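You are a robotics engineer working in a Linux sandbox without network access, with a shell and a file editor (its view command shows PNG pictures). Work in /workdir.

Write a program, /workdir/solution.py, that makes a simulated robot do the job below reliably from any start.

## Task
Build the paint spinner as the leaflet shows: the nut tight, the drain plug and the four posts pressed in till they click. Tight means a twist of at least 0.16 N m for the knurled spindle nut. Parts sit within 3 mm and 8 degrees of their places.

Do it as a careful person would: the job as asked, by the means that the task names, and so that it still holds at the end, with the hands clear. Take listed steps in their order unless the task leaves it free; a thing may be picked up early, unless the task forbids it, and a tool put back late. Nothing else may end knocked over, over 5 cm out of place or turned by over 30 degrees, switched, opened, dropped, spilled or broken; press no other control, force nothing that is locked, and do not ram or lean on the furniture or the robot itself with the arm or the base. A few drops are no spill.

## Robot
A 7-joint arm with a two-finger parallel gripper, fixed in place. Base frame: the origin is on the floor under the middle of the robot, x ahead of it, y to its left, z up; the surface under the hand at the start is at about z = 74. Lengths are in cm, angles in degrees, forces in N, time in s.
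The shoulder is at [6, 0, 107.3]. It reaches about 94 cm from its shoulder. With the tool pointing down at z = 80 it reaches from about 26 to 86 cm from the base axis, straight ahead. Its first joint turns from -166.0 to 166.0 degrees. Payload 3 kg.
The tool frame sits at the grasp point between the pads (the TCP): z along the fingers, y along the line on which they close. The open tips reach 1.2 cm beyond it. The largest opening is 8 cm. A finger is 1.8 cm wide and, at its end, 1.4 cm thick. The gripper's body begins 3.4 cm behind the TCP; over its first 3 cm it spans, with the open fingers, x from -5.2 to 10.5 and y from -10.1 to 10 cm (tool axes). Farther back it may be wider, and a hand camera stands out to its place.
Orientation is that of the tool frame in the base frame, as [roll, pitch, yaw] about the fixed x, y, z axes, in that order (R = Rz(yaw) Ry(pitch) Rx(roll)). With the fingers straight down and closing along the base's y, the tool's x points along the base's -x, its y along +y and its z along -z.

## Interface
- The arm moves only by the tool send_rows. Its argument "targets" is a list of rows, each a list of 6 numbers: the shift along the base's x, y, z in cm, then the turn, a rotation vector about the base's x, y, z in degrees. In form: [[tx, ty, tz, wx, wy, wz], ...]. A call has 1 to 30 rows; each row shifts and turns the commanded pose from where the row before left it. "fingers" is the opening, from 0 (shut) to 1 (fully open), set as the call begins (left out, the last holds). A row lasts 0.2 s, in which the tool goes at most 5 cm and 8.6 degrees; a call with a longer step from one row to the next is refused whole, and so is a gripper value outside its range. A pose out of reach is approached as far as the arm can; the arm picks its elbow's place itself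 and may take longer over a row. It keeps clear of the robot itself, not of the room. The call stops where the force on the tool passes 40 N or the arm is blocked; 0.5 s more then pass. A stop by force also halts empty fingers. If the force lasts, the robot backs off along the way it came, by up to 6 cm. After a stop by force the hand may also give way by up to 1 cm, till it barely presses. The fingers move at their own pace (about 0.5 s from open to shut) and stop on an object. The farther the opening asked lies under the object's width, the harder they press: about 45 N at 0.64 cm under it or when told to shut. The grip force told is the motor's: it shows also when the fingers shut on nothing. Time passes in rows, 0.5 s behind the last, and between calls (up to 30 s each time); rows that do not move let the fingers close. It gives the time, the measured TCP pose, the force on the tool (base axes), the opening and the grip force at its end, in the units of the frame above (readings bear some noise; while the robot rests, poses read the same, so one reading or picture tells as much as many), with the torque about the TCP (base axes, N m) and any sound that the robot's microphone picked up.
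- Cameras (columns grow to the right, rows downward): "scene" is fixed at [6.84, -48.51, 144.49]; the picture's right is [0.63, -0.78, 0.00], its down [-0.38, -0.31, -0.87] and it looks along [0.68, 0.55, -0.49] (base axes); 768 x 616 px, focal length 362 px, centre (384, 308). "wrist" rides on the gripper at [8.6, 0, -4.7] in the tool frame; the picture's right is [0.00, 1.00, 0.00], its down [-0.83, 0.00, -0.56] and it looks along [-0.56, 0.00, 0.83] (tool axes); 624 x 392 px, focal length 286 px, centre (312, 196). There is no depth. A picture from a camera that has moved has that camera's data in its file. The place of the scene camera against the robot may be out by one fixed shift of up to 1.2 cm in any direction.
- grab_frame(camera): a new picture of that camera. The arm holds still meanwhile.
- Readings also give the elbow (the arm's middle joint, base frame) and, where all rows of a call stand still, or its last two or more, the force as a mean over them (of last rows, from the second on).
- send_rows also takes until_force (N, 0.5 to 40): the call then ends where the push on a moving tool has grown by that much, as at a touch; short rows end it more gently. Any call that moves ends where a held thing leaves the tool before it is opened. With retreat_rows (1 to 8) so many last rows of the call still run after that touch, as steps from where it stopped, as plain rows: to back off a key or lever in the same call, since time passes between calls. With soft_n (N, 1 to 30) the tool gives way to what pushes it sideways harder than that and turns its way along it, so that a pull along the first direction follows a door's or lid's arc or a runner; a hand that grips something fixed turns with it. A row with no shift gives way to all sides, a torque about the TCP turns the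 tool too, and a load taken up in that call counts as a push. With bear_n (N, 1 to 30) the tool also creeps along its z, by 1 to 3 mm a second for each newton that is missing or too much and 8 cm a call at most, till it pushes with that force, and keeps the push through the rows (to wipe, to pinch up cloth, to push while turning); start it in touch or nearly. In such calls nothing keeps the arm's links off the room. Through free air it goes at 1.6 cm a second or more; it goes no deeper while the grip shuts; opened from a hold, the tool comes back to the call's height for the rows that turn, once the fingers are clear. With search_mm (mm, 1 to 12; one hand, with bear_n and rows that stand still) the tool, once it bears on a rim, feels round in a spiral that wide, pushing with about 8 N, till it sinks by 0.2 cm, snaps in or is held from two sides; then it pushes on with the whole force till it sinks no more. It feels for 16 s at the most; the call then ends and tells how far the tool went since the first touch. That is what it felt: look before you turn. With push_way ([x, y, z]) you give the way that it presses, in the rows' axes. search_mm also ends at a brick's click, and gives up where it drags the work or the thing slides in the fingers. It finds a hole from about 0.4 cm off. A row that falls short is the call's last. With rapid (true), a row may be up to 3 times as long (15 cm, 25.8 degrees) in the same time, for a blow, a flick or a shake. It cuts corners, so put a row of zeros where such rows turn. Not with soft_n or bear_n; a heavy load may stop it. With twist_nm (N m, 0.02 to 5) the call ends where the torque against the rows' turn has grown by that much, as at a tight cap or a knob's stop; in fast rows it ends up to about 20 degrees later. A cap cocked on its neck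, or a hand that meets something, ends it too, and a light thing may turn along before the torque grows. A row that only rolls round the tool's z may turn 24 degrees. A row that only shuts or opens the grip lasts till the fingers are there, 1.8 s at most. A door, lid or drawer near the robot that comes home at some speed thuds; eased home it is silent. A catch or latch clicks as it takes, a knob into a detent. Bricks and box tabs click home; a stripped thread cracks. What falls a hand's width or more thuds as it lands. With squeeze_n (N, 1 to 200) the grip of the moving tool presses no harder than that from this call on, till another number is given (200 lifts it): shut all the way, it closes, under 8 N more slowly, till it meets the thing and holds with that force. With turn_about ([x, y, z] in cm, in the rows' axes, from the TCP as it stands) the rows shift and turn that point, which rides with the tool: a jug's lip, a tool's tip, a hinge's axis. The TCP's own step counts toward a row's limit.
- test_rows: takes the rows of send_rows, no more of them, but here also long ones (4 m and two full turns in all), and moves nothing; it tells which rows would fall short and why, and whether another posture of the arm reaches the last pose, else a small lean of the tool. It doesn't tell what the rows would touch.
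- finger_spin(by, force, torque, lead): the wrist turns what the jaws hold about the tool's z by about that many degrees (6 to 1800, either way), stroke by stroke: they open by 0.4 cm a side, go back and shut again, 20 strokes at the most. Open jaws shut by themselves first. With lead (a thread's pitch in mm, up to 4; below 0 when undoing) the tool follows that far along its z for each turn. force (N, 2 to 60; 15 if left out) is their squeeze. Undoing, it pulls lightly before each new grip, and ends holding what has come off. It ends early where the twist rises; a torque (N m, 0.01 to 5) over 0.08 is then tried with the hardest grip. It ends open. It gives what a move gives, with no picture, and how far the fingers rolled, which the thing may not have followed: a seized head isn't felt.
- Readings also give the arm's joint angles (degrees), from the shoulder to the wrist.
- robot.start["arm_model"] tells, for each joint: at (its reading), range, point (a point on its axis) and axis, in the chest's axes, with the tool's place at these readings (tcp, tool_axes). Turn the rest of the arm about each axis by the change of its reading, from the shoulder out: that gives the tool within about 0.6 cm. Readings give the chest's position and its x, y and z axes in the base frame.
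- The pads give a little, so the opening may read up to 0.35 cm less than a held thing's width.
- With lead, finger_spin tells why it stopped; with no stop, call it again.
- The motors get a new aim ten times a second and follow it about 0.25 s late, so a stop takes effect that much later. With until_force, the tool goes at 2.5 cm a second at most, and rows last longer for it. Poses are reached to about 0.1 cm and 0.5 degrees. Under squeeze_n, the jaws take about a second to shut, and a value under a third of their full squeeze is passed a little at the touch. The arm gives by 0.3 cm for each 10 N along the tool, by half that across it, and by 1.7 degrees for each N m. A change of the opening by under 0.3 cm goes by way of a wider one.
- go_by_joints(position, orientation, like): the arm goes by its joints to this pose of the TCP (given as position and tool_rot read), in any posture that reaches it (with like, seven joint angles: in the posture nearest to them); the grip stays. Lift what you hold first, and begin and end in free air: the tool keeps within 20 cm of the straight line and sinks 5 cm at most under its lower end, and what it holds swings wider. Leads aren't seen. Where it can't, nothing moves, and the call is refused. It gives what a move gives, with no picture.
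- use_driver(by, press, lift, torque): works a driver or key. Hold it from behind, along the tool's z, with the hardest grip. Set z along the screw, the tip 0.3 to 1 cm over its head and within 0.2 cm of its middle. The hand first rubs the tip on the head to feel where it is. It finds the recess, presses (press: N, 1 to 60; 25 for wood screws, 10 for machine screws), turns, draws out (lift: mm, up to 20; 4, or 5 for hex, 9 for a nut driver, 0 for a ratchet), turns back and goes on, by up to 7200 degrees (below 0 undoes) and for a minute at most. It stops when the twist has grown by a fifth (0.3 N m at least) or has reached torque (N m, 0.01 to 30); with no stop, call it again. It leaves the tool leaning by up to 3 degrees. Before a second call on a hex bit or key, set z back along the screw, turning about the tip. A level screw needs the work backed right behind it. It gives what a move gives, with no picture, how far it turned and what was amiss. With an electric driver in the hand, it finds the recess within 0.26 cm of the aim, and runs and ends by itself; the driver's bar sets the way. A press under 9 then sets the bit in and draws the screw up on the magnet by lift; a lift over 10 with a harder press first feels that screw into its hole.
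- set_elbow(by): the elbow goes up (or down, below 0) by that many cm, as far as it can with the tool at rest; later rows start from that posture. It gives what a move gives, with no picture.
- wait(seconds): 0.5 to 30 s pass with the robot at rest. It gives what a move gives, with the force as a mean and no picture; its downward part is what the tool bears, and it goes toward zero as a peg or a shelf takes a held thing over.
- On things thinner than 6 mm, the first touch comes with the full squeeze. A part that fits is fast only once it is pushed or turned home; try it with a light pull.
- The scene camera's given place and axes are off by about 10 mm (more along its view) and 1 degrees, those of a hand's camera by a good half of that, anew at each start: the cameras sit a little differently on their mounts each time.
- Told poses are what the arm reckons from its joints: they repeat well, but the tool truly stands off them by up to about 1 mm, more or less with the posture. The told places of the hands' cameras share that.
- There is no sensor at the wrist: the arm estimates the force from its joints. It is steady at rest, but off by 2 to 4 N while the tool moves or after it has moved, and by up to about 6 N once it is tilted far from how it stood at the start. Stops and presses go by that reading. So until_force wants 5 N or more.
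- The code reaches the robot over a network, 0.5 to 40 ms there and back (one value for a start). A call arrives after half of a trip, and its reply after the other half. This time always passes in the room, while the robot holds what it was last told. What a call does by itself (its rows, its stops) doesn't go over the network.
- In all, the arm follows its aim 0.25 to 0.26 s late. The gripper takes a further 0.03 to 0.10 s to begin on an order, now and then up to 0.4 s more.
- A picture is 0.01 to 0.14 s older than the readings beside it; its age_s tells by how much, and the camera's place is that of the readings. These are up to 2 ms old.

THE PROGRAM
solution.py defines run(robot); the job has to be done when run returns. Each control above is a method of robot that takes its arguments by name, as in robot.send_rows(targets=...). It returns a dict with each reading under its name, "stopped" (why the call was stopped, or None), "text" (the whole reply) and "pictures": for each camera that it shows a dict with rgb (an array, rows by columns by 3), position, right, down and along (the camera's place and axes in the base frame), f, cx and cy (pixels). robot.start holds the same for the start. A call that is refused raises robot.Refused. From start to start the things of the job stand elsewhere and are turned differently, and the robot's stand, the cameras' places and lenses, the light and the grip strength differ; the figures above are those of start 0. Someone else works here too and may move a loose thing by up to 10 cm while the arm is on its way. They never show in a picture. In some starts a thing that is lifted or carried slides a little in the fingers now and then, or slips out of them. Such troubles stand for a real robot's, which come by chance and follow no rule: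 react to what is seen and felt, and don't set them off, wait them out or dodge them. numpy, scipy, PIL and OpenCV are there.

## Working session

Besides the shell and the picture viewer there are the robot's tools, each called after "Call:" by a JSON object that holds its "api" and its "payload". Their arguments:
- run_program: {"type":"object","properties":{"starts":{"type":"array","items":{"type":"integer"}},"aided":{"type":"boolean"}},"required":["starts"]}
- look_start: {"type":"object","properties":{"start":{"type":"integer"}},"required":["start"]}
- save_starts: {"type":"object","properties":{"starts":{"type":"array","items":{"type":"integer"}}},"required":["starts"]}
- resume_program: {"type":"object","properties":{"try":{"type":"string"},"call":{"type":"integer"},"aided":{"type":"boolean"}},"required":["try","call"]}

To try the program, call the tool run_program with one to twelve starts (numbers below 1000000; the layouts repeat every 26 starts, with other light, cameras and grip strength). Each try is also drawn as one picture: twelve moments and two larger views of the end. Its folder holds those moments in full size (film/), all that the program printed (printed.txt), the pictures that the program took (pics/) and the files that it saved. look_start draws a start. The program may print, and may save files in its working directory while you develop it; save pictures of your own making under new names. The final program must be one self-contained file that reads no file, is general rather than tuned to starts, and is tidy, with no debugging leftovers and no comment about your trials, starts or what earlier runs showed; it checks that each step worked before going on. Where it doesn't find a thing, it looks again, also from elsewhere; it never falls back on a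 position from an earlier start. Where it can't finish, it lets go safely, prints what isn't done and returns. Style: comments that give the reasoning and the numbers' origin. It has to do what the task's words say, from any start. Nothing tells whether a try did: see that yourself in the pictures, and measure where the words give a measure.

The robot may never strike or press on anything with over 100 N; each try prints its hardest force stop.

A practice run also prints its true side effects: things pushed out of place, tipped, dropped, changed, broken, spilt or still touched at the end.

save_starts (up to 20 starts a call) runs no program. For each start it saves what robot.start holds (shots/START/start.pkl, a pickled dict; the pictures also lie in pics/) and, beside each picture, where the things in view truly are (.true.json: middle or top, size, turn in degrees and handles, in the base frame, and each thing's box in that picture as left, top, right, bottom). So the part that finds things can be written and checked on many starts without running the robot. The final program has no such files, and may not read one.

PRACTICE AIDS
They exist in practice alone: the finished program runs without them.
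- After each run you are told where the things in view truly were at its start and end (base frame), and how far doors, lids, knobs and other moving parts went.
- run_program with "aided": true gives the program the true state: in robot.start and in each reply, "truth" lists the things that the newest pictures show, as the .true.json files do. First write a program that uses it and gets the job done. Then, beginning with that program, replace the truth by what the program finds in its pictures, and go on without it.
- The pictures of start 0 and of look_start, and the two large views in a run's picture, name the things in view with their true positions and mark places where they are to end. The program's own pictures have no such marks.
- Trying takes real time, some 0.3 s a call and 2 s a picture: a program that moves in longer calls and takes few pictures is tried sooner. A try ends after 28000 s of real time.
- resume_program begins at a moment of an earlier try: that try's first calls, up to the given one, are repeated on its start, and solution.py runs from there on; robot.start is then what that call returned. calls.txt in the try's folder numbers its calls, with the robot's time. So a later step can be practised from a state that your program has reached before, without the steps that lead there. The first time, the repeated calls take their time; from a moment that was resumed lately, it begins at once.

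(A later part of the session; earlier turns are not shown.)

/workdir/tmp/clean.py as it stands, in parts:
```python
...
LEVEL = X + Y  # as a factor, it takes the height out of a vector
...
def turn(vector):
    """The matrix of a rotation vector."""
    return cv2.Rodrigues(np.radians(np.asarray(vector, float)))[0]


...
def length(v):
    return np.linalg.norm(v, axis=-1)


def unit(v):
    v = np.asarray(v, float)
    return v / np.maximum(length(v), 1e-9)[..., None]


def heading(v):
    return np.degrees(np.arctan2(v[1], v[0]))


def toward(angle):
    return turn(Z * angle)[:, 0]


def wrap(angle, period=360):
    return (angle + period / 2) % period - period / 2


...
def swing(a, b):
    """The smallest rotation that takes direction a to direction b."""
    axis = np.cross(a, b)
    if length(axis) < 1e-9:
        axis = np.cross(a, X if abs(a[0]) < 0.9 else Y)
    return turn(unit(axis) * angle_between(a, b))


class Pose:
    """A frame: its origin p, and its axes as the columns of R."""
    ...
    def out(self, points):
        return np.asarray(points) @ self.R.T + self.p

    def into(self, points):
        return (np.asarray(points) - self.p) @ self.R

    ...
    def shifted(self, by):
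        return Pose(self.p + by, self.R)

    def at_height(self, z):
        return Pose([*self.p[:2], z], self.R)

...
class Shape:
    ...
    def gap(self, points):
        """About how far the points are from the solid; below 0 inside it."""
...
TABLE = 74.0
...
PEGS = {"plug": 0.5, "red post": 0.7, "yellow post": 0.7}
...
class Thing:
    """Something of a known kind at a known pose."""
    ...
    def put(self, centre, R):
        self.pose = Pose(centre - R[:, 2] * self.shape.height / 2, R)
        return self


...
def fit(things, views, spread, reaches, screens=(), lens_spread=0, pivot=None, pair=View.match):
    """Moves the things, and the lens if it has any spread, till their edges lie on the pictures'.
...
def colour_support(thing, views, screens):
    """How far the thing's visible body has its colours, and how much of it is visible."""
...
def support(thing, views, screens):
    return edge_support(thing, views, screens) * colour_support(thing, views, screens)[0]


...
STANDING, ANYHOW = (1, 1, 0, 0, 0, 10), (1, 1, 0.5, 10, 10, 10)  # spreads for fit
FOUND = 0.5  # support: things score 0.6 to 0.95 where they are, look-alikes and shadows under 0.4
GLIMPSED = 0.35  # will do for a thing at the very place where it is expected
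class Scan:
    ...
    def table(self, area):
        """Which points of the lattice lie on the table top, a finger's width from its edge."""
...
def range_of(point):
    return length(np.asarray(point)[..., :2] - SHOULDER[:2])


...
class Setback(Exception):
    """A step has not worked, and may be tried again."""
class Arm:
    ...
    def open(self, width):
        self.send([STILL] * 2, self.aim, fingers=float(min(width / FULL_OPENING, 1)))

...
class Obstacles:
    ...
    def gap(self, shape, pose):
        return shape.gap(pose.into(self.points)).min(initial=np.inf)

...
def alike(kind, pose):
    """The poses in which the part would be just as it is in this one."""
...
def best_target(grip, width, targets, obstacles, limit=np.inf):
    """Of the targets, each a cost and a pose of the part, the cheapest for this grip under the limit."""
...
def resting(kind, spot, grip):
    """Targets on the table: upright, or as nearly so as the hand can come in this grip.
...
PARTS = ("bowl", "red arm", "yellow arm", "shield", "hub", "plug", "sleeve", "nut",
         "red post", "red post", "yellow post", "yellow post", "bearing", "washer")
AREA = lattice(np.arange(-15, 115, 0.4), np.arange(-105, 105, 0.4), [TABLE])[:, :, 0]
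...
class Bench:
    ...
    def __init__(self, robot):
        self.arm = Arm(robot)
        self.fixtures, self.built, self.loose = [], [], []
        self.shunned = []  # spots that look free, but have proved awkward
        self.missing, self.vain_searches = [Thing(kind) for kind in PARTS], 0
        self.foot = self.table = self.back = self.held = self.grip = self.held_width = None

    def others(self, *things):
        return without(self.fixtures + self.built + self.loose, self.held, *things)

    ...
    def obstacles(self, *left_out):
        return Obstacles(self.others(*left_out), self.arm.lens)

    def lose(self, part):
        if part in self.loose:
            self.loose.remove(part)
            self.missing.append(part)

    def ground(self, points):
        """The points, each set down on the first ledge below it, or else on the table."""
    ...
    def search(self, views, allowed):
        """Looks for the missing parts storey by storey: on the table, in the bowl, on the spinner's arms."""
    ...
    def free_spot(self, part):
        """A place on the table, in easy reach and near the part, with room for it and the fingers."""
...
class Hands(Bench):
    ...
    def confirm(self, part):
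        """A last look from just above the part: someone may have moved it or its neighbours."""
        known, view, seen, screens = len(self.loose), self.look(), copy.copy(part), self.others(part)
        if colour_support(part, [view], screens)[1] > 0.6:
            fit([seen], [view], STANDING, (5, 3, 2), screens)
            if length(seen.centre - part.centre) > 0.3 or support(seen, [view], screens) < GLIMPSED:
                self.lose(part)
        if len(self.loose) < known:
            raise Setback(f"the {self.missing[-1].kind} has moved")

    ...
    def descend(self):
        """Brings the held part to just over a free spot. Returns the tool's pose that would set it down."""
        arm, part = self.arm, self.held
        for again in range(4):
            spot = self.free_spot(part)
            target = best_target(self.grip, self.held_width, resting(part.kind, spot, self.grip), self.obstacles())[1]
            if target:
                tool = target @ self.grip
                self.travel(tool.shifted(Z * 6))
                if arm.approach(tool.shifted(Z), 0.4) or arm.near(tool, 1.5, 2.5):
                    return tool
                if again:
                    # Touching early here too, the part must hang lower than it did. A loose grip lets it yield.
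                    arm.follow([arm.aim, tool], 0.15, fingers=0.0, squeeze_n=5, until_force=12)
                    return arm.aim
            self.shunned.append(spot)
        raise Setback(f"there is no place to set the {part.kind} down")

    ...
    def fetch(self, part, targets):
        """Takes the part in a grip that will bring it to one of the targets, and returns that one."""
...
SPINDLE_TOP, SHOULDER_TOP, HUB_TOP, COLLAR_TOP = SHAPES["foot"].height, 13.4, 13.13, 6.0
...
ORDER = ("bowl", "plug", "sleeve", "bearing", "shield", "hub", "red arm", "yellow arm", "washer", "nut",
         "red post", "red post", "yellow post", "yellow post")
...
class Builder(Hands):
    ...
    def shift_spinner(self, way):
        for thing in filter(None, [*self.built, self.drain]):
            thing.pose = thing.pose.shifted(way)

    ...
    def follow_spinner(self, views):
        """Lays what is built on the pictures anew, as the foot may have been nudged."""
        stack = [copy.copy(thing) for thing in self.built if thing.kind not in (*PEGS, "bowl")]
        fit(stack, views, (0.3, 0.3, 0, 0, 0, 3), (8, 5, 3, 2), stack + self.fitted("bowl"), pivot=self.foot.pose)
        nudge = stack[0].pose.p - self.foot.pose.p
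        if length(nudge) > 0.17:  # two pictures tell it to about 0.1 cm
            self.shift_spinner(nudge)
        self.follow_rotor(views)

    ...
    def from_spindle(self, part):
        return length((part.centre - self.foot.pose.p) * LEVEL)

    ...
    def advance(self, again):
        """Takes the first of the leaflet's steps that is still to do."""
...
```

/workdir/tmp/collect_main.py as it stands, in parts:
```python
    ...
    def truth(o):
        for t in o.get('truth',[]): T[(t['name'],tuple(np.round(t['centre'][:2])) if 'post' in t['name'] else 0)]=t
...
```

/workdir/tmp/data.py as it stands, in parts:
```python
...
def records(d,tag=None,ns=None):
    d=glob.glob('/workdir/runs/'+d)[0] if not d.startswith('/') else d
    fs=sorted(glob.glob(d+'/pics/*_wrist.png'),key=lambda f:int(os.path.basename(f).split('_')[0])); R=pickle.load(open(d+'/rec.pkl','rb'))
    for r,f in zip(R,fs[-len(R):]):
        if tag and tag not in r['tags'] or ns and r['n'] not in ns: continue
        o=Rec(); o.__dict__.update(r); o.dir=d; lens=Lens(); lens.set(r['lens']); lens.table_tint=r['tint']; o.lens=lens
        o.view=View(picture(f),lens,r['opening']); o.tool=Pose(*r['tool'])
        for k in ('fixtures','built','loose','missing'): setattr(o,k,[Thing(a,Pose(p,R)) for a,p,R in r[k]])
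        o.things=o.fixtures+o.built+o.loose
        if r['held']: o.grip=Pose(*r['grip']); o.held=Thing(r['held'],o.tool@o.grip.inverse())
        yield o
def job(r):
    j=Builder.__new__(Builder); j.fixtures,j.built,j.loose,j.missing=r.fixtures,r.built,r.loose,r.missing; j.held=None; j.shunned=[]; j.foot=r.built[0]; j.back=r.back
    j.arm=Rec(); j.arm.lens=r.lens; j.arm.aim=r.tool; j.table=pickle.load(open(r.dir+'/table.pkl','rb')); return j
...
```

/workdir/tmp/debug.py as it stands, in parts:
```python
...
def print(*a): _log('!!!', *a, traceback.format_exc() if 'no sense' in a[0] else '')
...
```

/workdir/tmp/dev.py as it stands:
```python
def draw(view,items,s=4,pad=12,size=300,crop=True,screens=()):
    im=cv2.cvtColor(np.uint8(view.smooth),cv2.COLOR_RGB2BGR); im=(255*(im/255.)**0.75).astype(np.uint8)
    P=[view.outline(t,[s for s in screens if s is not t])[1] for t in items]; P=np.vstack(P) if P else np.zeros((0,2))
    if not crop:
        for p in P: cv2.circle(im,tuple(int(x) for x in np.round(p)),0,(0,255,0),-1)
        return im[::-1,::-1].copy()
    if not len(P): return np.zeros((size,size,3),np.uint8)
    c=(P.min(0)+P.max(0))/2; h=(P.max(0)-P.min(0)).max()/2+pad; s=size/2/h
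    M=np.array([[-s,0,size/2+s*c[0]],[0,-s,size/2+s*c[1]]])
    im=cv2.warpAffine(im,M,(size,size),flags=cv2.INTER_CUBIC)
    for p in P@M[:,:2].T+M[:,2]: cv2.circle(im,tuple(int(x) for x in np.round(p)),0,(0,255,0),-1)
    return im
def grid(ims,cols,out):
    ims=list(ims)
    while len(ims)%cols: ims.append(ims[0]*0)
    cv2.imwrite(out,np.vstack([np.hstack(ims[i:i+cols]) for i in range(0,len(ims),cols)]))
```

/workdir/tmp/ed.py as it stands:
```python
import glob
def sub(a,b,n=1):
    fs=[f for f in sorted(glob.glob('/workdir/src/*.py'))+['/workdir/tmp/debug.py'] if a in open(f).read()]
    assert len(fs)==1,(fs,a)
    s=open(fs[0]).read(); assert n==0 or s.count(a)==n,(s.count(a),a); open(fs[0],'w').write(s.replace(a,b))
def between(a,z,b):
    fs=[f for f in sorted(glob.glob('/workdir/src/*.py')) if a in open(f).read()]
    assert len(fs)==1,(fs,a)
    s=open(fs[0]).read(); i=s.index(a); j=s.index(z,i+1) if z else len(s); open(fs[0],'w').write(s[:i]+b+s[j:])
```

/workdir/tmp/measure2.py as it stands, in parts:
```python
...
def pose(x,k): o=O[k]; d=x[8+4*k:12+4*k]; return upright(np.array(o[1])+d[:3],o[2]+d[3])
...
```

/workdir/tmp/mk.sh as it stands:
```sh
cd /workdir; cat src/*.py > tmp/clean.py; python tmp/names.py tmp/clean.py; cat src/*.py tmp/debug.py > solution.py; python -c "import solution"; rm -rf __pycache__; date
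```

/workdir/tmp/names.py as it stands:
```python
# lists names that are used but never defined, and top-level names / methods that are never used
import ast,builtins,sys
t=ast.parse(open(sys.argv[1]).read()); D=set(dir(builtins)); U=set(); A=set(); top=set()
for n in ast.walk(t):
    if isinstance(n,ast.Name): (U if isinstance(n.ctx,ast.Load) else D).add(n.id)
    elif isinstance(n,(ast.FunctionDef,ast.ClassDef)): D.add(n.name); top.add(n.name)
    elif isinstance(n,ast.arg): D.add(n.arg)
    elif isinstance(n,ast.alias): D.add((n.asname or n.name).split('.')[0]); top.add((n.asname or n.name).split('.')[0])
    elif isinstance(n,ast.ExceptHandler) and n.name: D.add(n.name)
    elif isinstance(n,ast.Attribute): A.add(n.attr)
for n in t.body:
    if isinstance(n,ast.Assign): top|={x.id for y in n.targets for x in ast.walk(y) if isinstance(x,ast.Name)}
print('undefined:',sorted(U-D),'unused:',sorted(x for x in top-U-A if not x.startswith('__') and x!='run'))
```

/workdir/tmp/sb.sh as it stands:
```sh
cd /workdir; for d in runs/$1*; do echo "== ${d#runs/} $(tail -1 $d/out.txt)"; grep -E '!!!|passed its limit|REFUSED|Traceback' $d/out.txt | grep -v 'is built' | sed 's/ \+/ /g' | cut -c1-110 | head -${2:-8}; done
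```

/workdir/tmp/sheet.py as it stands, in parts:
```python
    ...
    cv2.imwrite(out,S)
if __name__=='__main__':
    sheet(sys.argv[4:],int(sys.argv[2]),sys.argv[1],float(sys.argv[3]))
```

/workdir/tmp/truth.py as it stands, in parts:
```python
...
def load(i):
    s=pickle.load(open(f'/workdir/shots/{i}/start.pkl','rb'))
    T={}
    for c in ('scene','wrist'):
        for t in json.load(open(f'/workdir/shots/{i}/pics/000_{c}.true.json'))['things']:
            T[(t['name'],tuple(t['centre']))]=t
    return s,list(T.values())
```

Call:
{"api": "resume_program", "payload": {"try": "runs/048_start146", "call": 345, "aided": true}}

```text
start 146: the program ran to its end; ended at 684 s after 88 calls; force stops 0; side effects: none; picture: runs/055_start146/film.png
truly, at the start (base frame, cm): splash bowl middle [79.0, -12.0, 76.5], turned -56.0 degrees; spacer sleeve middle [48.4, -27.6, 74.7], turned 65.0 degrees; ball bearing middle [42.2, -67.3, 74.5], turned 171.0 degrees; paint shield middle [31.3, -42.2, 74.6], turned -35.0 degrees; spinner hub middle [67.7, -49.0, 75.6], turned -171.0 degrees; wide washer middle [26.3, -56.2, 74.1], turned -144.0 degrees; red spinner arm middle [44.3, -52.0, 75.8], turned -42.0 degrees; yellow spinner arm middle [41.5, -56.8, 75.8], turned -45.0 degrees; drain plug middle [22.9, -61.3, 75.3], turned 134.0 degrees; red canvas post middle [49.1, -51.6, 75.3], turned -27.0 degrees; red canvas post middle [45.6, -23.2, 76.0], turned -77.0 degrees; yellow canvas post middle [49.6, -32.4, 75.6], turned -171.0 degrees; yellow canvas post middle [55.9, -61.1, 75.6], turned -61.0 degrees; knurled spindle nut middle [36.6, -71.5, 74.7], turned 95.0 degrees
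truly, at the end (base frame, cm): splash bowl middle [61.7, -36.1, 78.5], turned -135.0 degrees; spacer sleeve middle [48.4, -27.6, 74.7], turned 65.0 degrees; ball bearing middle [42.2, -67.3, 74.5], turned 171.0 degrees; paint shield middle [31.3, -42.2, 74.6], turned -35.0 degrees; wide washer middle [26.3, -56.2, 74.1], turned -144.0 degrees; red spinner arm middle [44.2, -52.1, 75.8], turned -43.0 degrees; yellow spinner arm middle [41.5, -56.8, 75.8], turned -45.0 degrees; drain plug middle [55.0, -29.5, 77.3], turned -159.0 degrees; red canvas post middle [48.8, -51.6, 74.7], turned -51.0 degrees; red canvas post middle [45.6, -23.2, 76.0], turned -77.0 degrees; yellow canvas post middle [57.0, -10.1, 75.6], turned 159.0 degrees; yellow canvas post middle [55.9, -61.1, 75.6], turned -61.0 degrees; knurled spindle nut middle [36.6, -71.5, 74.7], turned 95.0 degrees; cast spinner foot middle [61.7, -36.1, 81.4], turned -135.0 degrees
```

```bash
cd /workdir && cat tmp/c2.txt; cut -c1-170 runs/049_start146/out.txt | head -30; awk '$1>=385 && $1<=470' runs/048_start143/out.txt | cut -c1-170 | grep -v '~' | head -20
```

```text
45 [-1.  -1.  -0.1  0.5  0.8  0.8]
red arm 90 11.9 >70 12.0 >70 11.8 >70 11.9 >70 FAIL

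real	1m32.672s
user	1m31.181s
sys	0m0.150s
 419 !!! Setback: the red arm does not go down. 
 419 set_down
 435   inspected red arm true [11.0, 73.3, 74.4] err [0.15 0.04 0.03] tilt 0/0 yaw -0
 443 mount red arm 1
 452   inspected red arm true [11.0, 73.3, 74.4] err [0.15 0.   0.05] tilt 0/0 yaw -0
 452   pick red arm cost 0.4 lean 0/0 play 1.8 at [11.16 73.3  75.41]
 456     confirm support 0.89 red arm true [11.0, 73.3, 74.4] err [0.12 0.03 0.05] tilt 0/0 yaw -0
 470   grip: held red arm true [43.2, 61.5, 89.8] err [ 0.1  -0.06  0.16] tilt 0/1 yaw 0cut: runs/049_start146/out.txt: No such file or directory
```

```bash
cd /workdir && grep -v confirm runs/055_start146/out.txt | cut -c1-150 | head -14; awk '$1>=305 && $1<=350' runs/048_start143/out.txt | cut -c1-120 | head -16;  awk '$1>=470 && $1<=490' runs/048_start143/out.txt | cut -c1-120 | head; cat > tmp/t1.py <<'E'
exec(open('/workdir/tmp/data.py').read())
for r in records('048_start143',ns=range(300,480)):
    if r.held: print(r.n,r.tags[:2],r.held.kind,r.held.centre,round(r.held.pose.yaw),[(t['centre'],t['yaw'],t['tilt']) for k in (r.held.kind,'hub') for t in r.truth.get(k,[])])
E
OMP_NUM_THREADS=1 python tmp/t1.py
```

```text
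   9 mount plug 1
  18   find_drain support 0.95 drain [ 55.08 -29.51  76.22] tilt 0
  27   inspected plug true [14.5, -59.5, 74.8] err [ 0.03 -0.09  0.05] tilt 92/90
  27   shift plug
  27     pick plug cost 4.6 lean 50/42 play 1.8 at [ 13.15 -59.28  75.62]
  37     set_down
  57       inspected plug true [17.3, -66.4, 75.3] err [ 0.05 -0.    0.05] tilt 0/0
  57   pick plug cost 0.4 lean 10/10 play 1.8 at [ 17.41 -66.4   76.84]
  77   grip: held plug true [55.1, -29.5, 78.2] err [ 0.   -0.01  0.24] tilt 0/0
  78   ~ send_rows [55.12, -29.55, 78.97] F [0.2, 0.8, -0.1] w 1.5 snap  stopped in row 3: it sank and bears again, or is held from two sides; the com
  86   sits plug true [55.0, -29.5, 77.3] err [ 0.08 -0.01  0.  ] tilt 0/0 | foot [ 61.71 -36.16]
  88 !!! Not done: sleeve not in place, bearing not in place, shield not in place, hub not in place, red arm not in place, yellow arm not in place, wa
  88 END clock 683.6 cpu 6 pictures 17
 307   grip: held shield true [43.2, 61.5, 90.1] err [ 0.05 -0.01  0.03] tilt 0/0
 315     sits support 0.81 shield true [43.2, 61.5, 83.3] err [ 0.09 -0.02  0.01] tilt 0/0
 315   sits shield true [43.2, 61.5, 83.3] err [ 0.05 -0.01  0.05] tilt 0/0 | foot [43.25 61.49]
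 315 mount hub 0
 315   pick hub cost 0.0 lean 0/0 play 1.8 at [31.55 38.52 75.5 ]
 319     confirm support 0.84 hub true [31.5, 38.5, 75.6] err [ 0.1   0.02 -0.03] tilt 0/0 yaw -0
 335   grip: held hub true [43.2, 61.5, 91.0] err [ 0.07 -0.05  0.08] tilt 0/0 yaw 2
 343     sits support 0.78 hub true [43.2, 61.5, 85.6] err [ 0.11 -0.02 -0.06] tilt 0/0 yaw 0
 343   sits hub true [43.2, 61.5, 85.6] err [ 0.05 -0.01 -0.03] tilt 0/0 yaw 0 | foot [43.25 61.49]
 343 mount red arm 0
 343   pick red arm cost 0.4 lean 2/0 play 1.8 at [60.62  7.78 75.44]
 347     confirm support 0.45 red arm true [55.6, 7.9, 74.4] err [ 4.84 -0.06  0.02] tilt 2/0 yaw 0
 350     ~ send_rows [60.67, 7.73, 75.38] F [1.2, 0.0, 1.0] w 4.62   stopped in row 5: the force on the tool changed by 
 470   grip: held red arm true [43.2, 61.5, 89.8] err [ 0.1  -0.06  0.16] tilt 0/1 yaw 0
 479     sits support 0.82 red arm true [43.2, 61.4, 86.0] err [ 0.12  0.05 -0.09] tilt 0/0 yaw 0
 479   sits red arm true [43.2, 61.4, 86.0] err [0.11 0.02 0.  ] tilt 0/0 yaw 0 | foot [43.25 61.49]
 479 mount yellow arm 0
 479   pick yellow arm cost 0.3 lean 5/5 play 1.8 at [72.25 44.19 75.43]
 483     confirm support 0.88 yellow arm true [72.2, 44.3, 74.4] err [ 0.09 -0.04  0.02] tilt 0/0 yaw 0
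305 ['see_in_hand', 'put_in'] shield [43.27 61.49 91.53] 60 [([43.2, 61.5, 91.5], -133.0, 0), ([31.5, 38.5, 75.6], -92.0, 0)]
307 ['put_in', 'mount'] shield [43.25 61.49 90.13] 60 [([43.2, 61.5, 90.1], -133.0, 0), ([31.5, 38.5, 75.6], -92.0, 0)]
331 ['see_in_hand', 'put_in'] hub [43.21 61.52 92.51] 45 [([43.1, 61.5, 92.4], -137.0, 0), ([43.1, 61.5, 92.4], -137.0, 0)]
335 ['put_in', 'mount'] hub [43.27 61.45 91.08] 45 [([43.2, 61.5, 91.0], -137.0, 0), ([43.2, 61.5, 91.0], -137.0, 0)]
360 ['see_in_hand', 'put_in'] red arm [43.25 61.48 91.25] 133 [([39.4, 65.6, 91.2], -47.0, 2), ([43.2, 61.5, 85.6], -137.0, 0)]
362 ['put_in', 'mount'] red arm [43.27 61.45 89.87] 133 [([39.4, 65.5, 89.9], -47.0, 2), ([43.2, 61.5, 85.6], -137.0, 0)]
468 ['see_in_hand', 'put_in'] red arm [43.24 61.43 91.36] 133 [([43.2, 61.4, 91.2], -47.0, 1), ([43.2, 61.5, 85.6], -137.0, 0)]
470 ['put_in', 'mount'] red arm [43.3  61.44 89.96] 133 [([43.2, 61.5, 89.8], -47.0, 1), ([43.2, 61.5, 85.6], -137.0, 0)]
```

```bash
cd /workdir && python - <<'E'
import glob,re,collections,numpy as np
S=collections.defaultdict(list);B=[]
for f in glob.glob('runs/0[34]*_start*/out.txt'):
    for l in open(f):
        m=re.search(r'confirm support ([\d.]+) (.*) true .* err \[(.*?)\]',l)
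        if m:
            e=np.array(m[3].split(),float)
            if np.hypot(*e[:2])<0.5: S[m[2]].append((float(m[1]),f[5:17]))
            else: B.append((m[2],float(m[1]),round(float(np.hypot(*e[:2])),1)))
for k,v in S.items(): v.sort(); print(k,len(v),[x[0] for x in v[:8]],'med',v[len(v)//2][0])
print(sorted(B,key=lambda b:-b[1])[:12])
E
```

```text
bowl 49 [0.73, 0.74, 0.74, 0.78, 0.8, 0.81, 0.81, 0.83] med 0.91
plug 79 [0.66, 0.76, 0.78, 0.78, 0.79, 0.79, 0.79, 0.79] med 0.86
sleeve 56 [0.66, 0.69, 0.74, 0.81, 0.87, 0.89, 0.89, 0.9] med 0.92
bearing 52 [0.65, 0.87, 0.88, 0.88, 0.89, 0.89, 0.89, 0.9] med 0.93
shield 79 [0.58, 0.59, 0.64, 0.64, 0.66, 0.66, 0.67, 0.68] med 0.89
hub 46 [0.64, 0.8, 0.81, 0.81, 0.81, 0.82, 0.82, 0.82] med 0.85
red arm 76 [0.73, 0.77, 0.81, 0.82, 0.82, 0.82, 0.83, 0.83] med 0.88
yellow arm 89 [0.15, 0.54, 0.62, 0.79, 0.81, 0.81, 0.84, 0.84] med 0.89
washer 49 [0.42, 0.58, 0.63, 0.9, 0.92, 0.92, 0.93, 0.95] med 0.96
nut 44 [0.72, 0.73, 0.74, 0.74, 0.75, 0.75, 0.75, 0.75] med 0.81
red post 103 [0.32, 0.71, 0.72, 0.74, 0.74, 0.75, 0.77, 0.77] med 0.91
yellow post 105 [0.69, 0.74, 0.77, 0.79, 0.79, 0.8, 0.81, 0.82] med 0.89
[('bearing', 0.92, 12.5), ('red post', 0.65, 0.7), ('red arm', 0.45, 4.8), ('yellow post', 0.35, 0.7), ('bearing', 0.32, 0.6), ('bowl', 0.19, 4.3), ('bowl', 0.13, 9.6), ('bowl', 0.1, 8.6), ('red arm', 0.08, 6.5)]
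```

```bash
cd /workdir && cat > tmp/e1.py <<'E'
exec(open('/workdir/tmp/ed.py').read())
sub('''        if colour_support(part, [view], screens)[1] > 0.6:
            fit([seen], [view], STANDING, (5, 3, 2), screens)
            if length(seen.centre - part.centre) > 0.3 or support(seen, [view], screens) < GLIMPSED:
                self.lose(part)
''','''        # A part that was doubted, and then found again at the same place, is taken on trust.
        if colour_support(part, [view], screens)[1] > 0.6 and length(part.centre - self.doubted) > 0.2:
            fit([seen], [view], STANDING, (5, 3, 2), screens)
            if length(seen.centre - part.centre) > 0.3 or support(seen, [view], screens) < FOUND:
                self.doubted = part.centre
                self.lose(part)
''')
sub('''        self.missing, self.vain_searches = [Thing(kind) for kind in PARTS], 0
''','''        self.missing, self.vain_searches, self.doubted = [Thing(kind) for kind in PARTS], 0, np.zeros(3)
''')
E
python tmp/e1.py; sh tmp/mk.sh; cat > tmp/mc.py <<'E'
# planning-only Monte-Carlo: python tmp/mc.py first last
exec(open('/workdir/tmp/data.py').read())
D=[d for d in sorted(glob.glob('/workdir/runs/04[048]_start*')) if 'is built' in open(d+'/out.txt').read()]
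LIE={'plug':[0,90,90,90],'red post':[90],'yellow post':[90],'sleeve':[0,90],'bearing':[0,0,90],'nut':[0,0,90],'hub':[0,115,180],'shield':[0,180],'washer':[0],'red arm':[0,0,180],'yellow arm':[0,0,180],'bowl':[0]}
def case(seed):
    rng=np.random.default_rng(seed); d=D[rng.integers(len(D))]; R=pickle.load(open(d+'/rec.pkl','rb')); k=rng.integers(14); kind=ORDER[k]
    n=[r['n'] for r in R if len(r['built'])==k+1 and r['tags'][0]=='confirm' and 'put_in' in r['tags']][-1]
    r=next(records(d,ns=[n])); j=job(r); part=min([p for p in j.loose if p.kind==kind],key=lambda p:length(p.centre-r.tool.p))
    j.drain=Thing('drain',Pose(j.foot.pose.p-toward(j.back)*9.4+Z*2)); j.home=j.foot.pose.p; j.fallen=None; j.bowl_is_turned=True; j.nut_is_tight=True; j.vain_searches=0; j.arm.clicked=True
    drop=rng.random()<0.6; c=part.centre; p0=part.pose
    for _ in range(200):
        if drop:
            u=rng.random(); q=c+(j.home-c)*u+rng.normal(0,3.5,3); q=j.ground(np.r_[q[:2],TABLE+5]); tilt=rng.choice(LIE[kind])
            part.put(q,turn(Z*rng.uniform(0,360))@turn(X*tilt)); part.pose.p[2]+=q[2]-part.lowest
        else:
            part.pose=p0.shifted(toward(rng.uniform(0,360))*rng.uniform(4,10)); part.put(part.centre,turn(Z*p0.yaw)); part.pose.p[2]+=TABLE-part.lowest
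        skin=part.pose.out(part.shape.skin); i=np.unravel_index(length((AREA-part.centre)*LEVEL).argmin(),j.table.shape)
        if j.table[i] and all(o.shape.gap(o.pose.into(skin+Z*0.12)).min()>0.05 and part.shape.gap(part.pose.into(o.pose.out(o.shape.skin)-Z*0.12)).min()>0.05 for o in j.others(part)): break
    else: return None
    return j,part,'%d %s %s %s tilt %.0f spindle %.1f az %.0f z %.1f range %.0f:'%(seed,d[-12:],'drop' if drop else 'move',kind,part.pose.tilt,j.from_spindle(part),wrap(heading(part.centre-j.home)-j.back),part.lowest-TABLE,range_of(part.centre))
def mock(j,log):
    def pick(p,how): j.held,j.grip,j.held_width=p,how.grip,how.width; log.append('%s:%.1f'%(p.kind.replace(' ','')[:5],how.cost))
    def set_down():
        p=j.held; t=best_target(j.grip,j.held_width,resting(p.kind,j.free_spot(p),j.grip),j.obstacles())[1]; j.held=None
        if not t: raise Setback('no place')
        p.pose=t; log.append('>%.0f'%t.tilt)
        if 'arm' in p.kind and t.tilt<85 or t.tilt<(60 if p.kind not in('sleeve','hub') else 45): p.put(p.centre,swing(t.axis,Z)@t.R)
        elif t.tilt>125: p.put(p.centre,swing(t.axis,-Z)@t.R)
        else: p.put(p.centre,swing(t.axis,unit(t.axis*LEVEL))@t.R)
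        p.pose.p[2]+=TABLE-p.lowest
    nothing=lambda *a,**k:True
    def find_again(p):
        if sys._getframe(1).f_code.co_name=='nudge': w=j.shunned[-1]-p.centre; p.pose=p.pose.shifted(0.8*w); log.append('nudge%.0f'%length(w))
        else: log.append('rake')
    def move_foot(spot,within=1): log.append('foot%.0f'%length(spot-j.foot.pose.p)); j.shift_spinner(spot-j.foot.pose.p)
    def put_in(p):
        seat=j.seat(p.kind); started = seat.p[2] if p.kind in PEGS or p.kind == "bowl" else max(TABLE+SPINDLE_TOP - 2.2, seat.p[2] + 0.7)
        j.fetch(p,alike(p.kind,seat.at_height(started))); j.held=None; p.done=True
    def sits(p):
        if getattr(p,'done',0): p.pose=j.seat(p.kind); j.loose.remove(p); j.built.append(p); p.done=False; return True
    j.pick,j.set_down,j.find_again,j.move_foot,j.put_in,j.sits=pick,set_down,find_again,move_foot,put_in,sits
    j.travel=j.come_down=j.arm.follow=j.arm.approach=j.arm.feel=j.check_move=j.locate=j.measure_spinner=nothing
if __name__=='__main__' and len(sys.argv)>2:
  for seed in (range(int(sys.argv[1]),int(sys.argv[2])) if len(sys.argv)==3 else map(int,sys.argv[1:])):
    c=case(seed)
    if not c: continue
    j,part,head=c; log=[]; mock(j,log); t0=time.time(); fails=0
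    for _ in range(9):
        try: j.advance(1)
        except Setback as e: log.append('[%s]'%str(e)[:22]); fails+=1
        if part in j.built or fails>2: break
    print('ok  ' if part in j.built else 'FAIL',head,' '.join(log),'%.0fs'%(time.time()-t0),flush=True)
E
OMP_NUM_THREADS=1 nohup nice python tmp/mc.py 0 400 > tmp/mc1.txt 2>&1 &
sleep 45; cat tmp/mc1.txt
```

```text
undefined: [] unused: []
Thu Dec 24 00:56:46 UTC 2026
ok   0 048_start147 drop washer tilt 0 spindle 36.9 az -90 z 0.0 range 69: washe:0.0 0s
ok   1 044_start112 move yellow arm tilt 0 spindle 36.4 az -104 z 0.0 range 54: yello:0.2 0s
ok   2 048_start147 drop bearing tilt 0 spindle 30.1 az -123 z 0.0 range 49: beari:0.0 0s
ok   3 048_start145 drop plug tilt 90 spindle 12.4 az -58 z 0.0 range 75: foot8 plug:12.3 >90 plug:4.3 >0 plug:0.1 4s
```

Call:
{"api": "run_program", "payload": {"starts": [140,1057,1011,152,153,154,155,156], "aided": true}}

```text
start 140: the program ran to its end; ended at 1270 s after 665 calls; force stops 0; side effects: none; picture: runs/056_start140/film.png
truly, at the start (base frame, cm): splash bowl middle [56.9, 62.6, 76.5], turned -5.0 degrees; spacer sleeve middle [92.4, 1.2, 74.7], turned -152.0 degrees; ball bearing middle [60.2, -19.8, 74.5], turned 89.0 degrees; paint shield middle [84.8, -7.3, 74.6], turned -36.0 degrees; spinner hub middle [71.4, -2.2, 75.6], turned 57.0 degrees; wide washer middle [77.2, -4.5, 74.1], turned -96.0 degrees; red spinner arm middle [79.4, 10.3, 75.4], turned -3.0 degrees; yellow spinner arm middle [70.3, 4.3, 75.8], turned 5.0 degrees; drain plug middle [56.6, -14.2, 75.3], turned 52.0 degrees; red canvas post middle [80.8, 19.0, 76.0], turned 113.0 degrees; red canvas post middle [72.4, 45.7, 76.0], turned 142.0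 degrees; yellow canvas post middle [58.0, 44.2, 75.6], turned -8.0 degrees; yellow canvas post middle [49.0, 0.9, 75.6], turned 18.0 degrees; knurled spindle nut middle [75.6, -9.6, 74.7], turned 25.0 degrees; cast spinner foot middle [69.0, 33.0, 81.4], turned -90.0 degrees
truly, at the end (base frame, cm): splash bowl middle [68.9, 33.1, 78.5], turned -89.0 degrees; spacer sleeve middle [69.0, 32.9, 80.9], turned 104.0 degrees; paint shield middle [68.9, 33.0, 83.3], turned -141.0 degrees; spinner hub middle [69.0, 33.0, 85.6], turned 2.0 degrees; wide washer middle [69.0, 33.0, 87.3], turned -74.0 degrees; red spinner arm middle [69.1, 33.0, 86.0], turned -88.0 degrees; yellow spinner arm middle [69.0, 33.0, 86.8], turned 1.0 degrees; drain plug middle [59.5, 32.9, 77.3], turned 52.0 degrees; red canvas post middle [68.7, 41.0, 87.7], turned -6.0 degrees; red canvas post middle [69.4, 25.0, 87.7], turned 141.0 degrees; yellow canvas post middle [77.0, 33.2, 88.1], turned 51.0 degrees; yellow canvas post middle [61.0, 32.8, 88.1], turned 47.0 degrees; knurled spindle nut middle [69.0, 33.0, 88.2], turned 49.0 degrees; cast spinner foot middle [69.0, 33.0, 81.4], turned -90.0 degrees

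start 1057: the program ran to its end; ended at 1027 s after 568 calls; force stops 0; side effects: none; picture: runs/056_start1057/film.png
truly, at the start (base frame, cm): splash bowl middle [53.2, 37.2, 76.5], turned -107.0 degrees; spacer sleeve middle [48.1, -4.3, 74.7], turned 83.0 degrees; ball bearing middle [48.7, -31.5, 74.5], turned 96.0 degrees; paint shield middle [77.0, -31.4, 74.6], turned -150.0 degrees; spinner hub middle [47.8, -24.5, 75.6], turned -121.0 degrees; wide washer middle [68.4, -28.6, 74.1], turned -69.0 degrees; red spinner arm middle [72.4, -14.3, 75.8], turned -5.0 degrees; yellow spinner arm middle [69.5, -20.8, 75.8], turned 0.0 degrees; drain plug middle [54.8, 5.2, 75.3], turned 65.0 degrees; red canvas post middle [57.6, -24.5, 76.0], turned 90.0 degrees; red canvas post middle [78.1, -2.7, 76.0], turned -78.0 degrees; yellow canvas post middle [56.2, -10.8, 75.6], turned 163.0 degrees; yellow canvas post middle [94.1, -11.5, 75.6], turned -30.0 degrees; knurled spindle nut middle [53.6, -0.4, 74.7], turned -60.0 degrees; cast spinner foot middle [69.0, 8.0, 81.4], turned -90.0 degrees
truly, at the end (base frame, cm): splash bowl middle [69.1, 8.0, 78.5], turned -90.0 degrees; paint shield middle [69.0, 8.0, 83.3], turned -141.0 degrees; spinner hub middle [69.0, 8.0, 85.6], turned -177.0 degrees; wide washer middle [69.0, 8.0, 87.3], turned -64.0 degrees; red spinner arm middle [69.1, 8.0, 86.0], turned 93.0 degrees; yellow spinner arm middle [69.0, 8.0, 86.8], turned 3.0 degrees; drain plug middle [59.7, 7.9, 77.3], turned -115.0 degrees; red canvas post middle [69.5, 0.0, 87.7], turned 90.0 degrees; red canvas post middle [68.6, 16.0, 87.7], turned 163.0 degrees; yellow canvas post middle [77.0, 8.5, 88.1], turned 113.0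 degrees; yellow canvas post middle [61.0, 7.5, 88.1], turned 110.0 degrees; knurled spindle nut middle [69.0, 8.0, 88.2], turned -51.0 degrees

start 1011: the program ran to its end; ended at 1111 s after 614 calls; force stops 0; side effects: none; picture: runs/056_start1011/film.png
truly, at the start (base frame, cm): splash bowl middle [69.3, 47.4, 76.5], turned 27.0 degrees; spacer sleeve middle [57.5, -12.6, 74.7], turned 13.0 degrees; ball bearing middle [59.6, -18.0, 74.5], turned -47.0 degrees; paint shield middle [40.6, -25.5, 74.6], turned 120.0 degrees; spinner hub middle [85.7, -34.6, 75.6], turned 170.0 degrees; wide washer middle [61.9, -26.1, 74.1], turned -57.0 degrees; red spinner arm middle [66.7, -3.9, 75.8], turned 2.0 degrees; yellow spinner arm middle [72.9, -12.2, 75.6], turned 16.0 degrees; drain plug middle [60.6, 5.0, 75.3], turned 61.0 degrees; red canvas post middle [53.8, -2.2, 76.0], turned -54.0 degrees; red canvas post middle [41.4, 3.9, 76.0], turned 42.0 degrees; yellow canvas post middle [87.7, -7.8, 75.6], turned -131.0 degrees; yellow canvas post middle [81.3, 14.3, 75.6], turned 83.0 degrees; knurled spindle nut middle [90.4, -2.7, 74.7], turned -71.0 degrees; cast spinner foot middle [69.0, 18.0, 81.4], turned -90.0 degrees
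truly, at the end (base frame, cm): splash bowl middle [68.9, 18.1, 78.5], turned -89.0 degrees; spacer sleeve middle [69.0, 18.0, 80.9], turned 34.0 degrees; paint shield middle [69.0, 18.0, 83.3], turned 140.0 degrees; spinner hub middle [69.0, 18.0, 85.6], turned 1.0 degrees; wide washer middle [69.0, 18.0, 87.3], turned -29.0 degrees; red spinner arm middle [68.9, 18.1, 86.0], turned 91.0 degrees; yellow spinner arm middle [69.0, 18.0, 86.8], turned -1.0 degrees; drain plug middle [59.6, 18.0, 77.3], turned 161.0 degrees; red canvas post middle [68.8, 26.1, 87.7], turned -34.0 degrees; red canvas post middle [69.0, 10.1, 87.7], turned -98.0 degrees; yellow canvas post middle [61.0, 18.2, 88.1], turned -111.0 degrees; yellow canvas post middle [77.0, 17.9, 88.1], turned 131.0 degrees; knurled spindle nut middle [69.0, 18.0, 88.2], turned -59.0 degrees; cast spinner foot middle [69.0, 18.0, 81.4], turned -90.0 degrees

start 152: the program ran to its end; ended at 1265 s after 703 calls; force stops 0; side effects: none; picture: runs/056_start152/film.png
truly, at the start (base frame, cm): splash bowl middle [73.0, 48.5, 76.5], turned 110.0 degrees; spacer sleeve middle [83.6, -8.5, 74.7], turned 147.0 degrees; ball bearing middle [53.5, -30.7, 74.5], turned -34.0 degrees; paint shield middle [86.5, -32.9, 74.6], turned -176.0 degrees; spinner hub middle [56.0, -1.1, 75.6], turned 136.0 degrees; wide washer middle [78.6, -31.3, 74.1], turned -58.0 degrees; red spinner arm middle [58.4, -13.9, 75.3], turned -4.0 degrees; yellow spinner arm middle [64.8, -22.6, 75.7], turned -6.0 degrees; drain plug middle [72.4, -41.0, 75.3], turned -151.0 degrees; red canvas post middle [49.6, 2.4, 76.0], turned -22.0 degrees; red canvas post middle [75.9, -6.1, 76.0], turned -75.0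 degrees; yellow canvas post middle [81.2, -14.1, 75.6], turned -153.0 degrees; yellow canvas post middle [78.8, -26.8, 75.6], turned 116.0 degrees; knurled spindle nut middle [66.1, -42.9, 74.7], turned 173.0 degrees
truly, at the end (base frame, cm): splash bowl middle [68.9, 8.1, 78.5], turned -90.0 degrees; paint shield middle [69.0, 8.0, 83.3], turned 44.0 degrees; spinner hub middle [69.0, 8.0, 85.6], turned -90.0 degrees; wide washer middle [69.0, 8.0, 87.3], turned -154.0 degrees; red spinner arm middle [69.0, 8.1, 86.0], turned 90.0 degrees; yellow spinner arm middle [69.0, 8.1, 86.8], turned 0.0 degrees; drain plug middle [59.5, 8.0, 77.3], turned 170.0 degrees; red canvas post middle [69.0, 0.1, 87.7], turned -22.0 degrees; red canvas post middle [69.0, 16.1, 87.7], turned -163.0 degrees; yellow canvas post middle [77.0, 8.1, 88.1], turned -144.0 degrees; yellow canvas post middle [61.0, 8.0, 88.1], turned 108.0 degrees; knurled spindle nut middle [69.0, 8.0, 88.2], turned 176.0 degrees; cast spinner foot middle [69.0, 8.0, 81.4], turned -90.0 degrees

start 153: the program ran to its end; ended at 1209 s after 662 calls; force stops 0; side effects: none; picture: runs/056_start153/film.png
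truly, at the start (base frame, cm): splash bowl middle [69.2, 47.4, 76.5], turned 27.0 degrees; spacer sleeve middle [57.5, -12.5, 74.7], turned 13.0 degrees; ball bearing middle [59.6, -18.0, 74.5], turned -47.0 degrees; paint shield middle [40.6, -25.5, 74.6], turned 120.0 degrees; spinner hub middle [85.7, -34.6, 75.6], turned 170.0 degrees; wide washer middle [61.9, -26.0, 74.1], turned -57.0 degrees; red spinner arm middle [66.7, -3.9, 75.8], turned 2.0 degrees; yellow spinner arm middle [72.9, -12.2, 75.6], turned 16.0 degrees; drain plug middle [60.6, 5.0, 75.3], turned 61.0 degrees; red canvas post middle [53.8, -2.2, 76.0], turned -54.0 degrees; red canvas post middle [41.4, 3.9, 76.0], turned 42.0 degrees; yellow canvas post middle [87.7, -7.8, 75.6], turned -131.0 degrees; yellow canvas post middle [81.3, 14.3, 75.6], turned 84.0 degrees; knurled spindle nut middle [90.4, -2.7, 74.7], turned -71.0 degrees; cast spinner foot middle [69.0, 18.0, 81.4], turned -90.0 degrees
truly, at the end (base frame, cm): splash bowl middle [68.9, 18.1, 78.5], turned -89.0 degrees; spacer sleeve middle [69.0, 18.1, 80.9], turned 33.0 degrees; paint shield middle [69.0, 18.0, 83.3], turned 140.0 degrees; spinner hub middle [69.0, 18.0, 85.6], turned 2.0 degrees; wide washer middle [69.0, 18.0, 87.3], turned -7.0 degrees; red spinner arm middle [69.0, 18.1, 86.0], turned 92.0 degrees; yellow spinner arm middle [69.0, 18.1, 86.8], turned 1.0 degrees; drain plug middle [59.5, 17.9, 77.3], turned 161.0 degrees; red canvas post middle [68.7, 26.1, 87.7], turned -33.0 degrees; red canvas post middle [69.3, 10.1, 87.7], turned 39.0 degrees; yellow canvas post middle [61.0, 17.9, 88.1], turned -100.0 degrees; yellow canvas post middle [77.0, 18.2, 88.1], turned 46.0 degrees; knurled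 spindle nut middle [69.0, 18.0, 88.2], turned -56.0 degrees; cast spinner foot middle [69.0, 18.0, 81.4], turned -90.0 degrees

start 154: the program ran to its end; ended at 1000 s after 530 calls; force stops 0; side effects: none; picture: runs/056_start154/film.png
truly, at the start (base frame, cm): splash bowl middle [56.4, 59.6, 76.5], turned 120.0 degrees; spacer sleeve middle [82.2, -10.3, 74.7], turned 91.0 degrees; ball bearing middle [44.8, 0.2, 74.5], turned -149.0 degrees; paint shield middle [53.8, -10.8, 74.6], turned 157.0 degrees; spinner hub middle [71.9, -3.2, 75.6], turned -103.0 degrees; wide washer middle [74.4, -12.2, 74.1], turned -109.0 degrees; red spinner arm middle [69.2, 10.1, 75.8], turned 3.0 degrees; yellow spinner arm middle [69.5, 4.0, 75.8], turned -8.0 degrees; drain plug middle [53.4, 10.6, 75.3], turned -143.0 degrees; red canvas post middle [46.8, 27.0, 76.0], turned 128.0 degrees; red canvas post middle [52.4, 26.9, 76.0], turned -16.0 degrees; yellow canvas post middle [43.1, 27.3, 75.6], turned -83.0 degrees; yellow canvas post middle [81.3, 11.8, 75.6], turned 67.0 degrees; knurled spindle nut middle [82.7, -2.2, 74.7], turned -53.0 degrees
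truly, at the end (base frame, cm): splash bowl middle [69.1, 32.9, 78.5], turned -92.0 degrees; spacer sleeve middle [69.0, 33.0, 80.9], turned 151.0 degrees; paint shield middle [69.0, 33.0, 83.3], turned -164.0 degrees; spinner hub middle [69.0, 33.0, 85.6], turned -177.0 degrees; wide washer middle [69.0, 33.0, 87.3], turned -76.0 degrees; red spinner arm middle [69.0, 33.0, 86.0], turned 94.0 degrees; yellow spinner arm middle [69.1, 33.0, 86.8], turned -177.0 degrees; drain plug middle [59.7, 33.3, 77.3], turned -143.0 degrees; red canvas post middle [69.5, 25.0, 87.7], turned 148.0 degrees; red canvas post middle [68.5, 41.0, 87.7], turned 15.0 degrees; yellow canvas post middle [61.1, 32.5, 88.1], turned -53.0 degrees; yellow canvas post middle [77.0, 33.5, 88.1], turned 37.0 degrees; knurled spindle nut middle [69.0, 33.0, 88.2], turned -23.0 degrees; cast spinner foot middle [69.0, 33.0, 81.4], turned -90.0 degrees

start 155: the program ran to its end; ended at 1201 s after 643 calls; force stops 0; side effects: none; picture: runs/056_start155/film.png
truly, at the start (base frame, cm): splash bowl middle [13.7, 79.4, 76.5], turned 17.0 degrees; spacer sleeve middle [52.8, 11.4, 74.7], turned -135.0 degrees; ball bearing middle [41.9, 45.4, 74.5], turned -111.0 degrees; paint shield middle [78.4, 18.3, 74.6], turned -91.0 degrees; spinner hub middle [42.6, 28.7, 75.6], turned 62.0 degrees; wide washer middle [54.7, 31.1, 74.1], turned -22.0 degrees; red spinner arm middle [65.8, 51.0, 75.5], turned 41.0 degrees; yellow spinner arm middle [67.1, 39.3, 74.4], turned 44.0 degrees; drain plug middle [29.1, 50.6, 75.3], turned -142.0 degrees; red canvas post middle [52.8, 67.7, 76.0], turned 71.0 degrees; red canvas post middle [33.8, 71.9, 76.0], turned 93.0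 degrees; yellow canvas post middle [56.7, 60.2, 75.6], turned -21.0 degrees; yellow canvas post middle [78.7, 32.0, 75.6], turned 53.0 degrees; knurled spindle nut middle [59.2, 27.1, 74.7], turned 80.0 degrees
truly, at the end (base frame, cm): splash bowl middle [43.1, 61.4, 78.5], turned -45.0 degrees; spacer sleeve middle [43.2, 61.5, 80.9], turned -74.0 degrees; paint shield middle [43.1, 61.5, 83.3], turned -31.0 degrees; spinner hub middle [43.1, 61.5, 85.6], turned 45.0 degrees; wide washer middle [43.1, 61.5, 87.3], turned 44.0 degrees; red spinner arm middle [43.1, 61.5, 86.0], turned 135.0 degrees; yellow spinner arm middle [43.1, 61.6, 86.8], turned 44.0 degrees; drain plug middle [36.4, 54.8, 77.3], turned 78.0 degrees; red canvas post middle [37.5, 67.2, 87.7], turned 141.0 degrees; red canvas post middle [48.8, 55.9, 87.7], turned -137.0 degrees; yellow canvas post middle [37.4, 56.0, 88.1], turned -41.0 degrees; yellow canvas post middle [48.8, 67.2, 88.1], turned 112.0 degrees; knurled spindle nut middle [43.1, 61.5, 88.2], turned 139.0 degrees; cast spinner foot middle [43.1, 61.5, 81.4], turned -45.0 degrees

start 156: the program ran to its end; ended at 1221 s after 672 calls; force stops 0; side effects: none; picture: runs/056_start156/film.png
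truly, at the start (base frame, cm): splash bowl middle [69.7, 63.0, 76.5], turned -144.0 degrees; spacer sleeve middle [58.0, 23.5, 74.7], turned 122.0 degrees; ball bearing middle [55.4, 18.6, 74.5], turned 81.0 degrees; paint shield middle [73.5, -22.7, 74.6], turned -83.0 degrees; spinner hub middle [49.0, 9.8, 75.6], turned -113.0 degrees; wide washer middle [83.7, -2.5, 74.1], turned -55.0 degrees; red spinner arm middle [77.0, 9.7, 75.8], turned 1.0 degrees; yellow spinner arm middle [76.5, 4.6, 75.8], turned -2.0 degrees; drain plug middle [83.7, -9.0, 75.3], turned -135.0 degrees; red canvas post middle [65.0, -11.1, 76.0], turned -34.0 degrees; red canvas post middle [87.6, 33.9, 76.0], turned 36.0 degrees; yellow canvas post middle [88.5, 15.4, 75.6], turned 41.0 degrees; yellow canvas post middle [82.4, 14.0, 75.6], turned 72.0 degrees; knurled spindle nut middle [65.5, -1.2, 74.7], turned -122.0 degrees
truly, at the end (base frame, cm): splash bowl middle [74.0, 32.9, 78.5], turned -90.0 degrees; spacer sleeve middle [74.1, 32.8, 80.9], turned 152.0 degrees; paint shield middle [74.1, 32.8, 83.3], turned -54.0 degrees; spinner hub middle [74.1, 32.9, 85.6], turned 180.0 degrees; wide washer middle [74.1, 32.8, 87.3], turned -16.0 degrees; red spinner arm middle [74.1, 32.9, 86.0], turned 90.0 degrees; yellow spinner arm middle [74.2, 32.9, 86.8], turned 0.0 degrees; drain plug middle [64.6, 32.9, 77.3], turned 125.0 degrees; red canvas post middle [74.1, 24.9, 87.7], turned -15.0 degrees; red canvas post middle [74.1, 40.9, 87.7], turned -125.0 degrees; yellow canvas post middle [66.2, 33.0, 88.1], turned -148.0 degrees; yellow canvas post middle [82.2, 32.8, 88.1], turned 11.0 degrees; knurled spindle nut middle [74.1, 32.8, 88.2], turned -111.0 degrees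; cast spinner foot middle [74.1, 32.8, 81.4], turned -89.0 degrees
```

```bash
cd /workdir; sh tmp/sb.sh 056 12; wc -l < tmp/mc1.txt; grep -v '^ok' tmp/mc1.txt | cut -c1-200
```

```text
== 056_start1011  614 END clock 1111.4 cpu 71 pictures 108
== 056_start1057  568 END clock 1027.5 cpu 66 pictures 102
== 056_start140  665 END clock 1270.1 cpu 84 pictures 114
== 056_start152  703 END clock 1264.9 cpu 85 pictures 137
 236 !!! Setback: the fingers missed the shield. 
 415 !!! Setback: the washer slipped out of the fingers. 
 651 !!! Setback: the yellow post slipped out of the fingers. 
== 056_start153  662 END clock 1208.9 cpu 92 pictures 128
 319 !!! Setback: the red arm slipped out of the fingers. 
 553 !!! Setback: the red post slipped out of the fingers. 
== 056_start154  530 END clock 999.6 cpu 53 pictures 99
== 056_start155  643 END clock 1201.4 cpu 71 pictures 114
== 056_start156  672 END clock 1220.9 cpu 85 pictures 121
127
FAIL 4 048_start143 drop yellow post tilt 90 spindle 7.0 az -110 z 2.5 range 68: [the fingers can't get ] [the fingers can't get ] [the fingers can't get ] 117s
FAIL 10 048_start144 drop yellow post tilt 90 spindle 4.8 az 142 z 2.5 range 63: [the fingers can't get ] [the fingers can't get ] [the fingers can't get ] 193s
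FAIL 17 048_start143 drop red post tilt 90 spindle 10.7 az -107 z 2.5 range 67: [the fingers can't get ] [the fingers can't get ] [the fingers can't get ] 64s
FAIL 31 044_start115 drop yellow post tilt 90 spindle 7.6 az -150 z 2.5 range 66: [the fingers can't get ] [the fingers can't get ] [the fingers can't get ] 70s
FAIL 42 040_start104 drop red post tilt 90 spindle 8.4 az -101 z 2.5 range 71: [the fingers can't get ] [the fingers can't get ] [the fingers can't get ] 74s
FAIL 46 044_start114 drop yellow post tilt 90 spindle 6.8 az 143 z 2.5 range 68: [the fingers can't get ] [the fingers can't get ] [the fingers can't get ] 64s
FAIL 55 048_start150 move red post tilt 0 spindle 26.7 az -36 z 0.0 range 90: [the fingers can't get ] [the fingers can't get ] [the fingers can't get ] 28s
FAIL 56 044_start108 drop red post tilt 90 spindle 3.2 az 32 z 2.5 range 68: [the fingers can't get ] [the fingers can't get ] [the fingers can't get ] 45s
FAIL 74 /040_start93 drop yellow post tilt 90 spindle 7.5 az -119 z 2.4 range 66: [the fingers can't get ] [the fingers can't get ] [the fingers can't get ] 60s
FAIL 98 044_start107 move yellow post tilt 0 spindle 42.4 az -46 z 0.0 range 93: [the fingers can't get ] [the fingers can't get ] [the fingers can't get ] 38s
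FAIL 101 044_start106 drop yellow post tilt 90 spindle 4.5 az -137 z 2.5 range 62: [the fingers can't get ] [the fingers can't get ] [the fingers can't get ] 71s
FAIL 114 /040_start92 drop red post tilt 90 spindle 8.7 az -116 z 2.5 range 60: [the fingers can't get ] [the fingers can't get ] [the fingers can't get ] 74s
```

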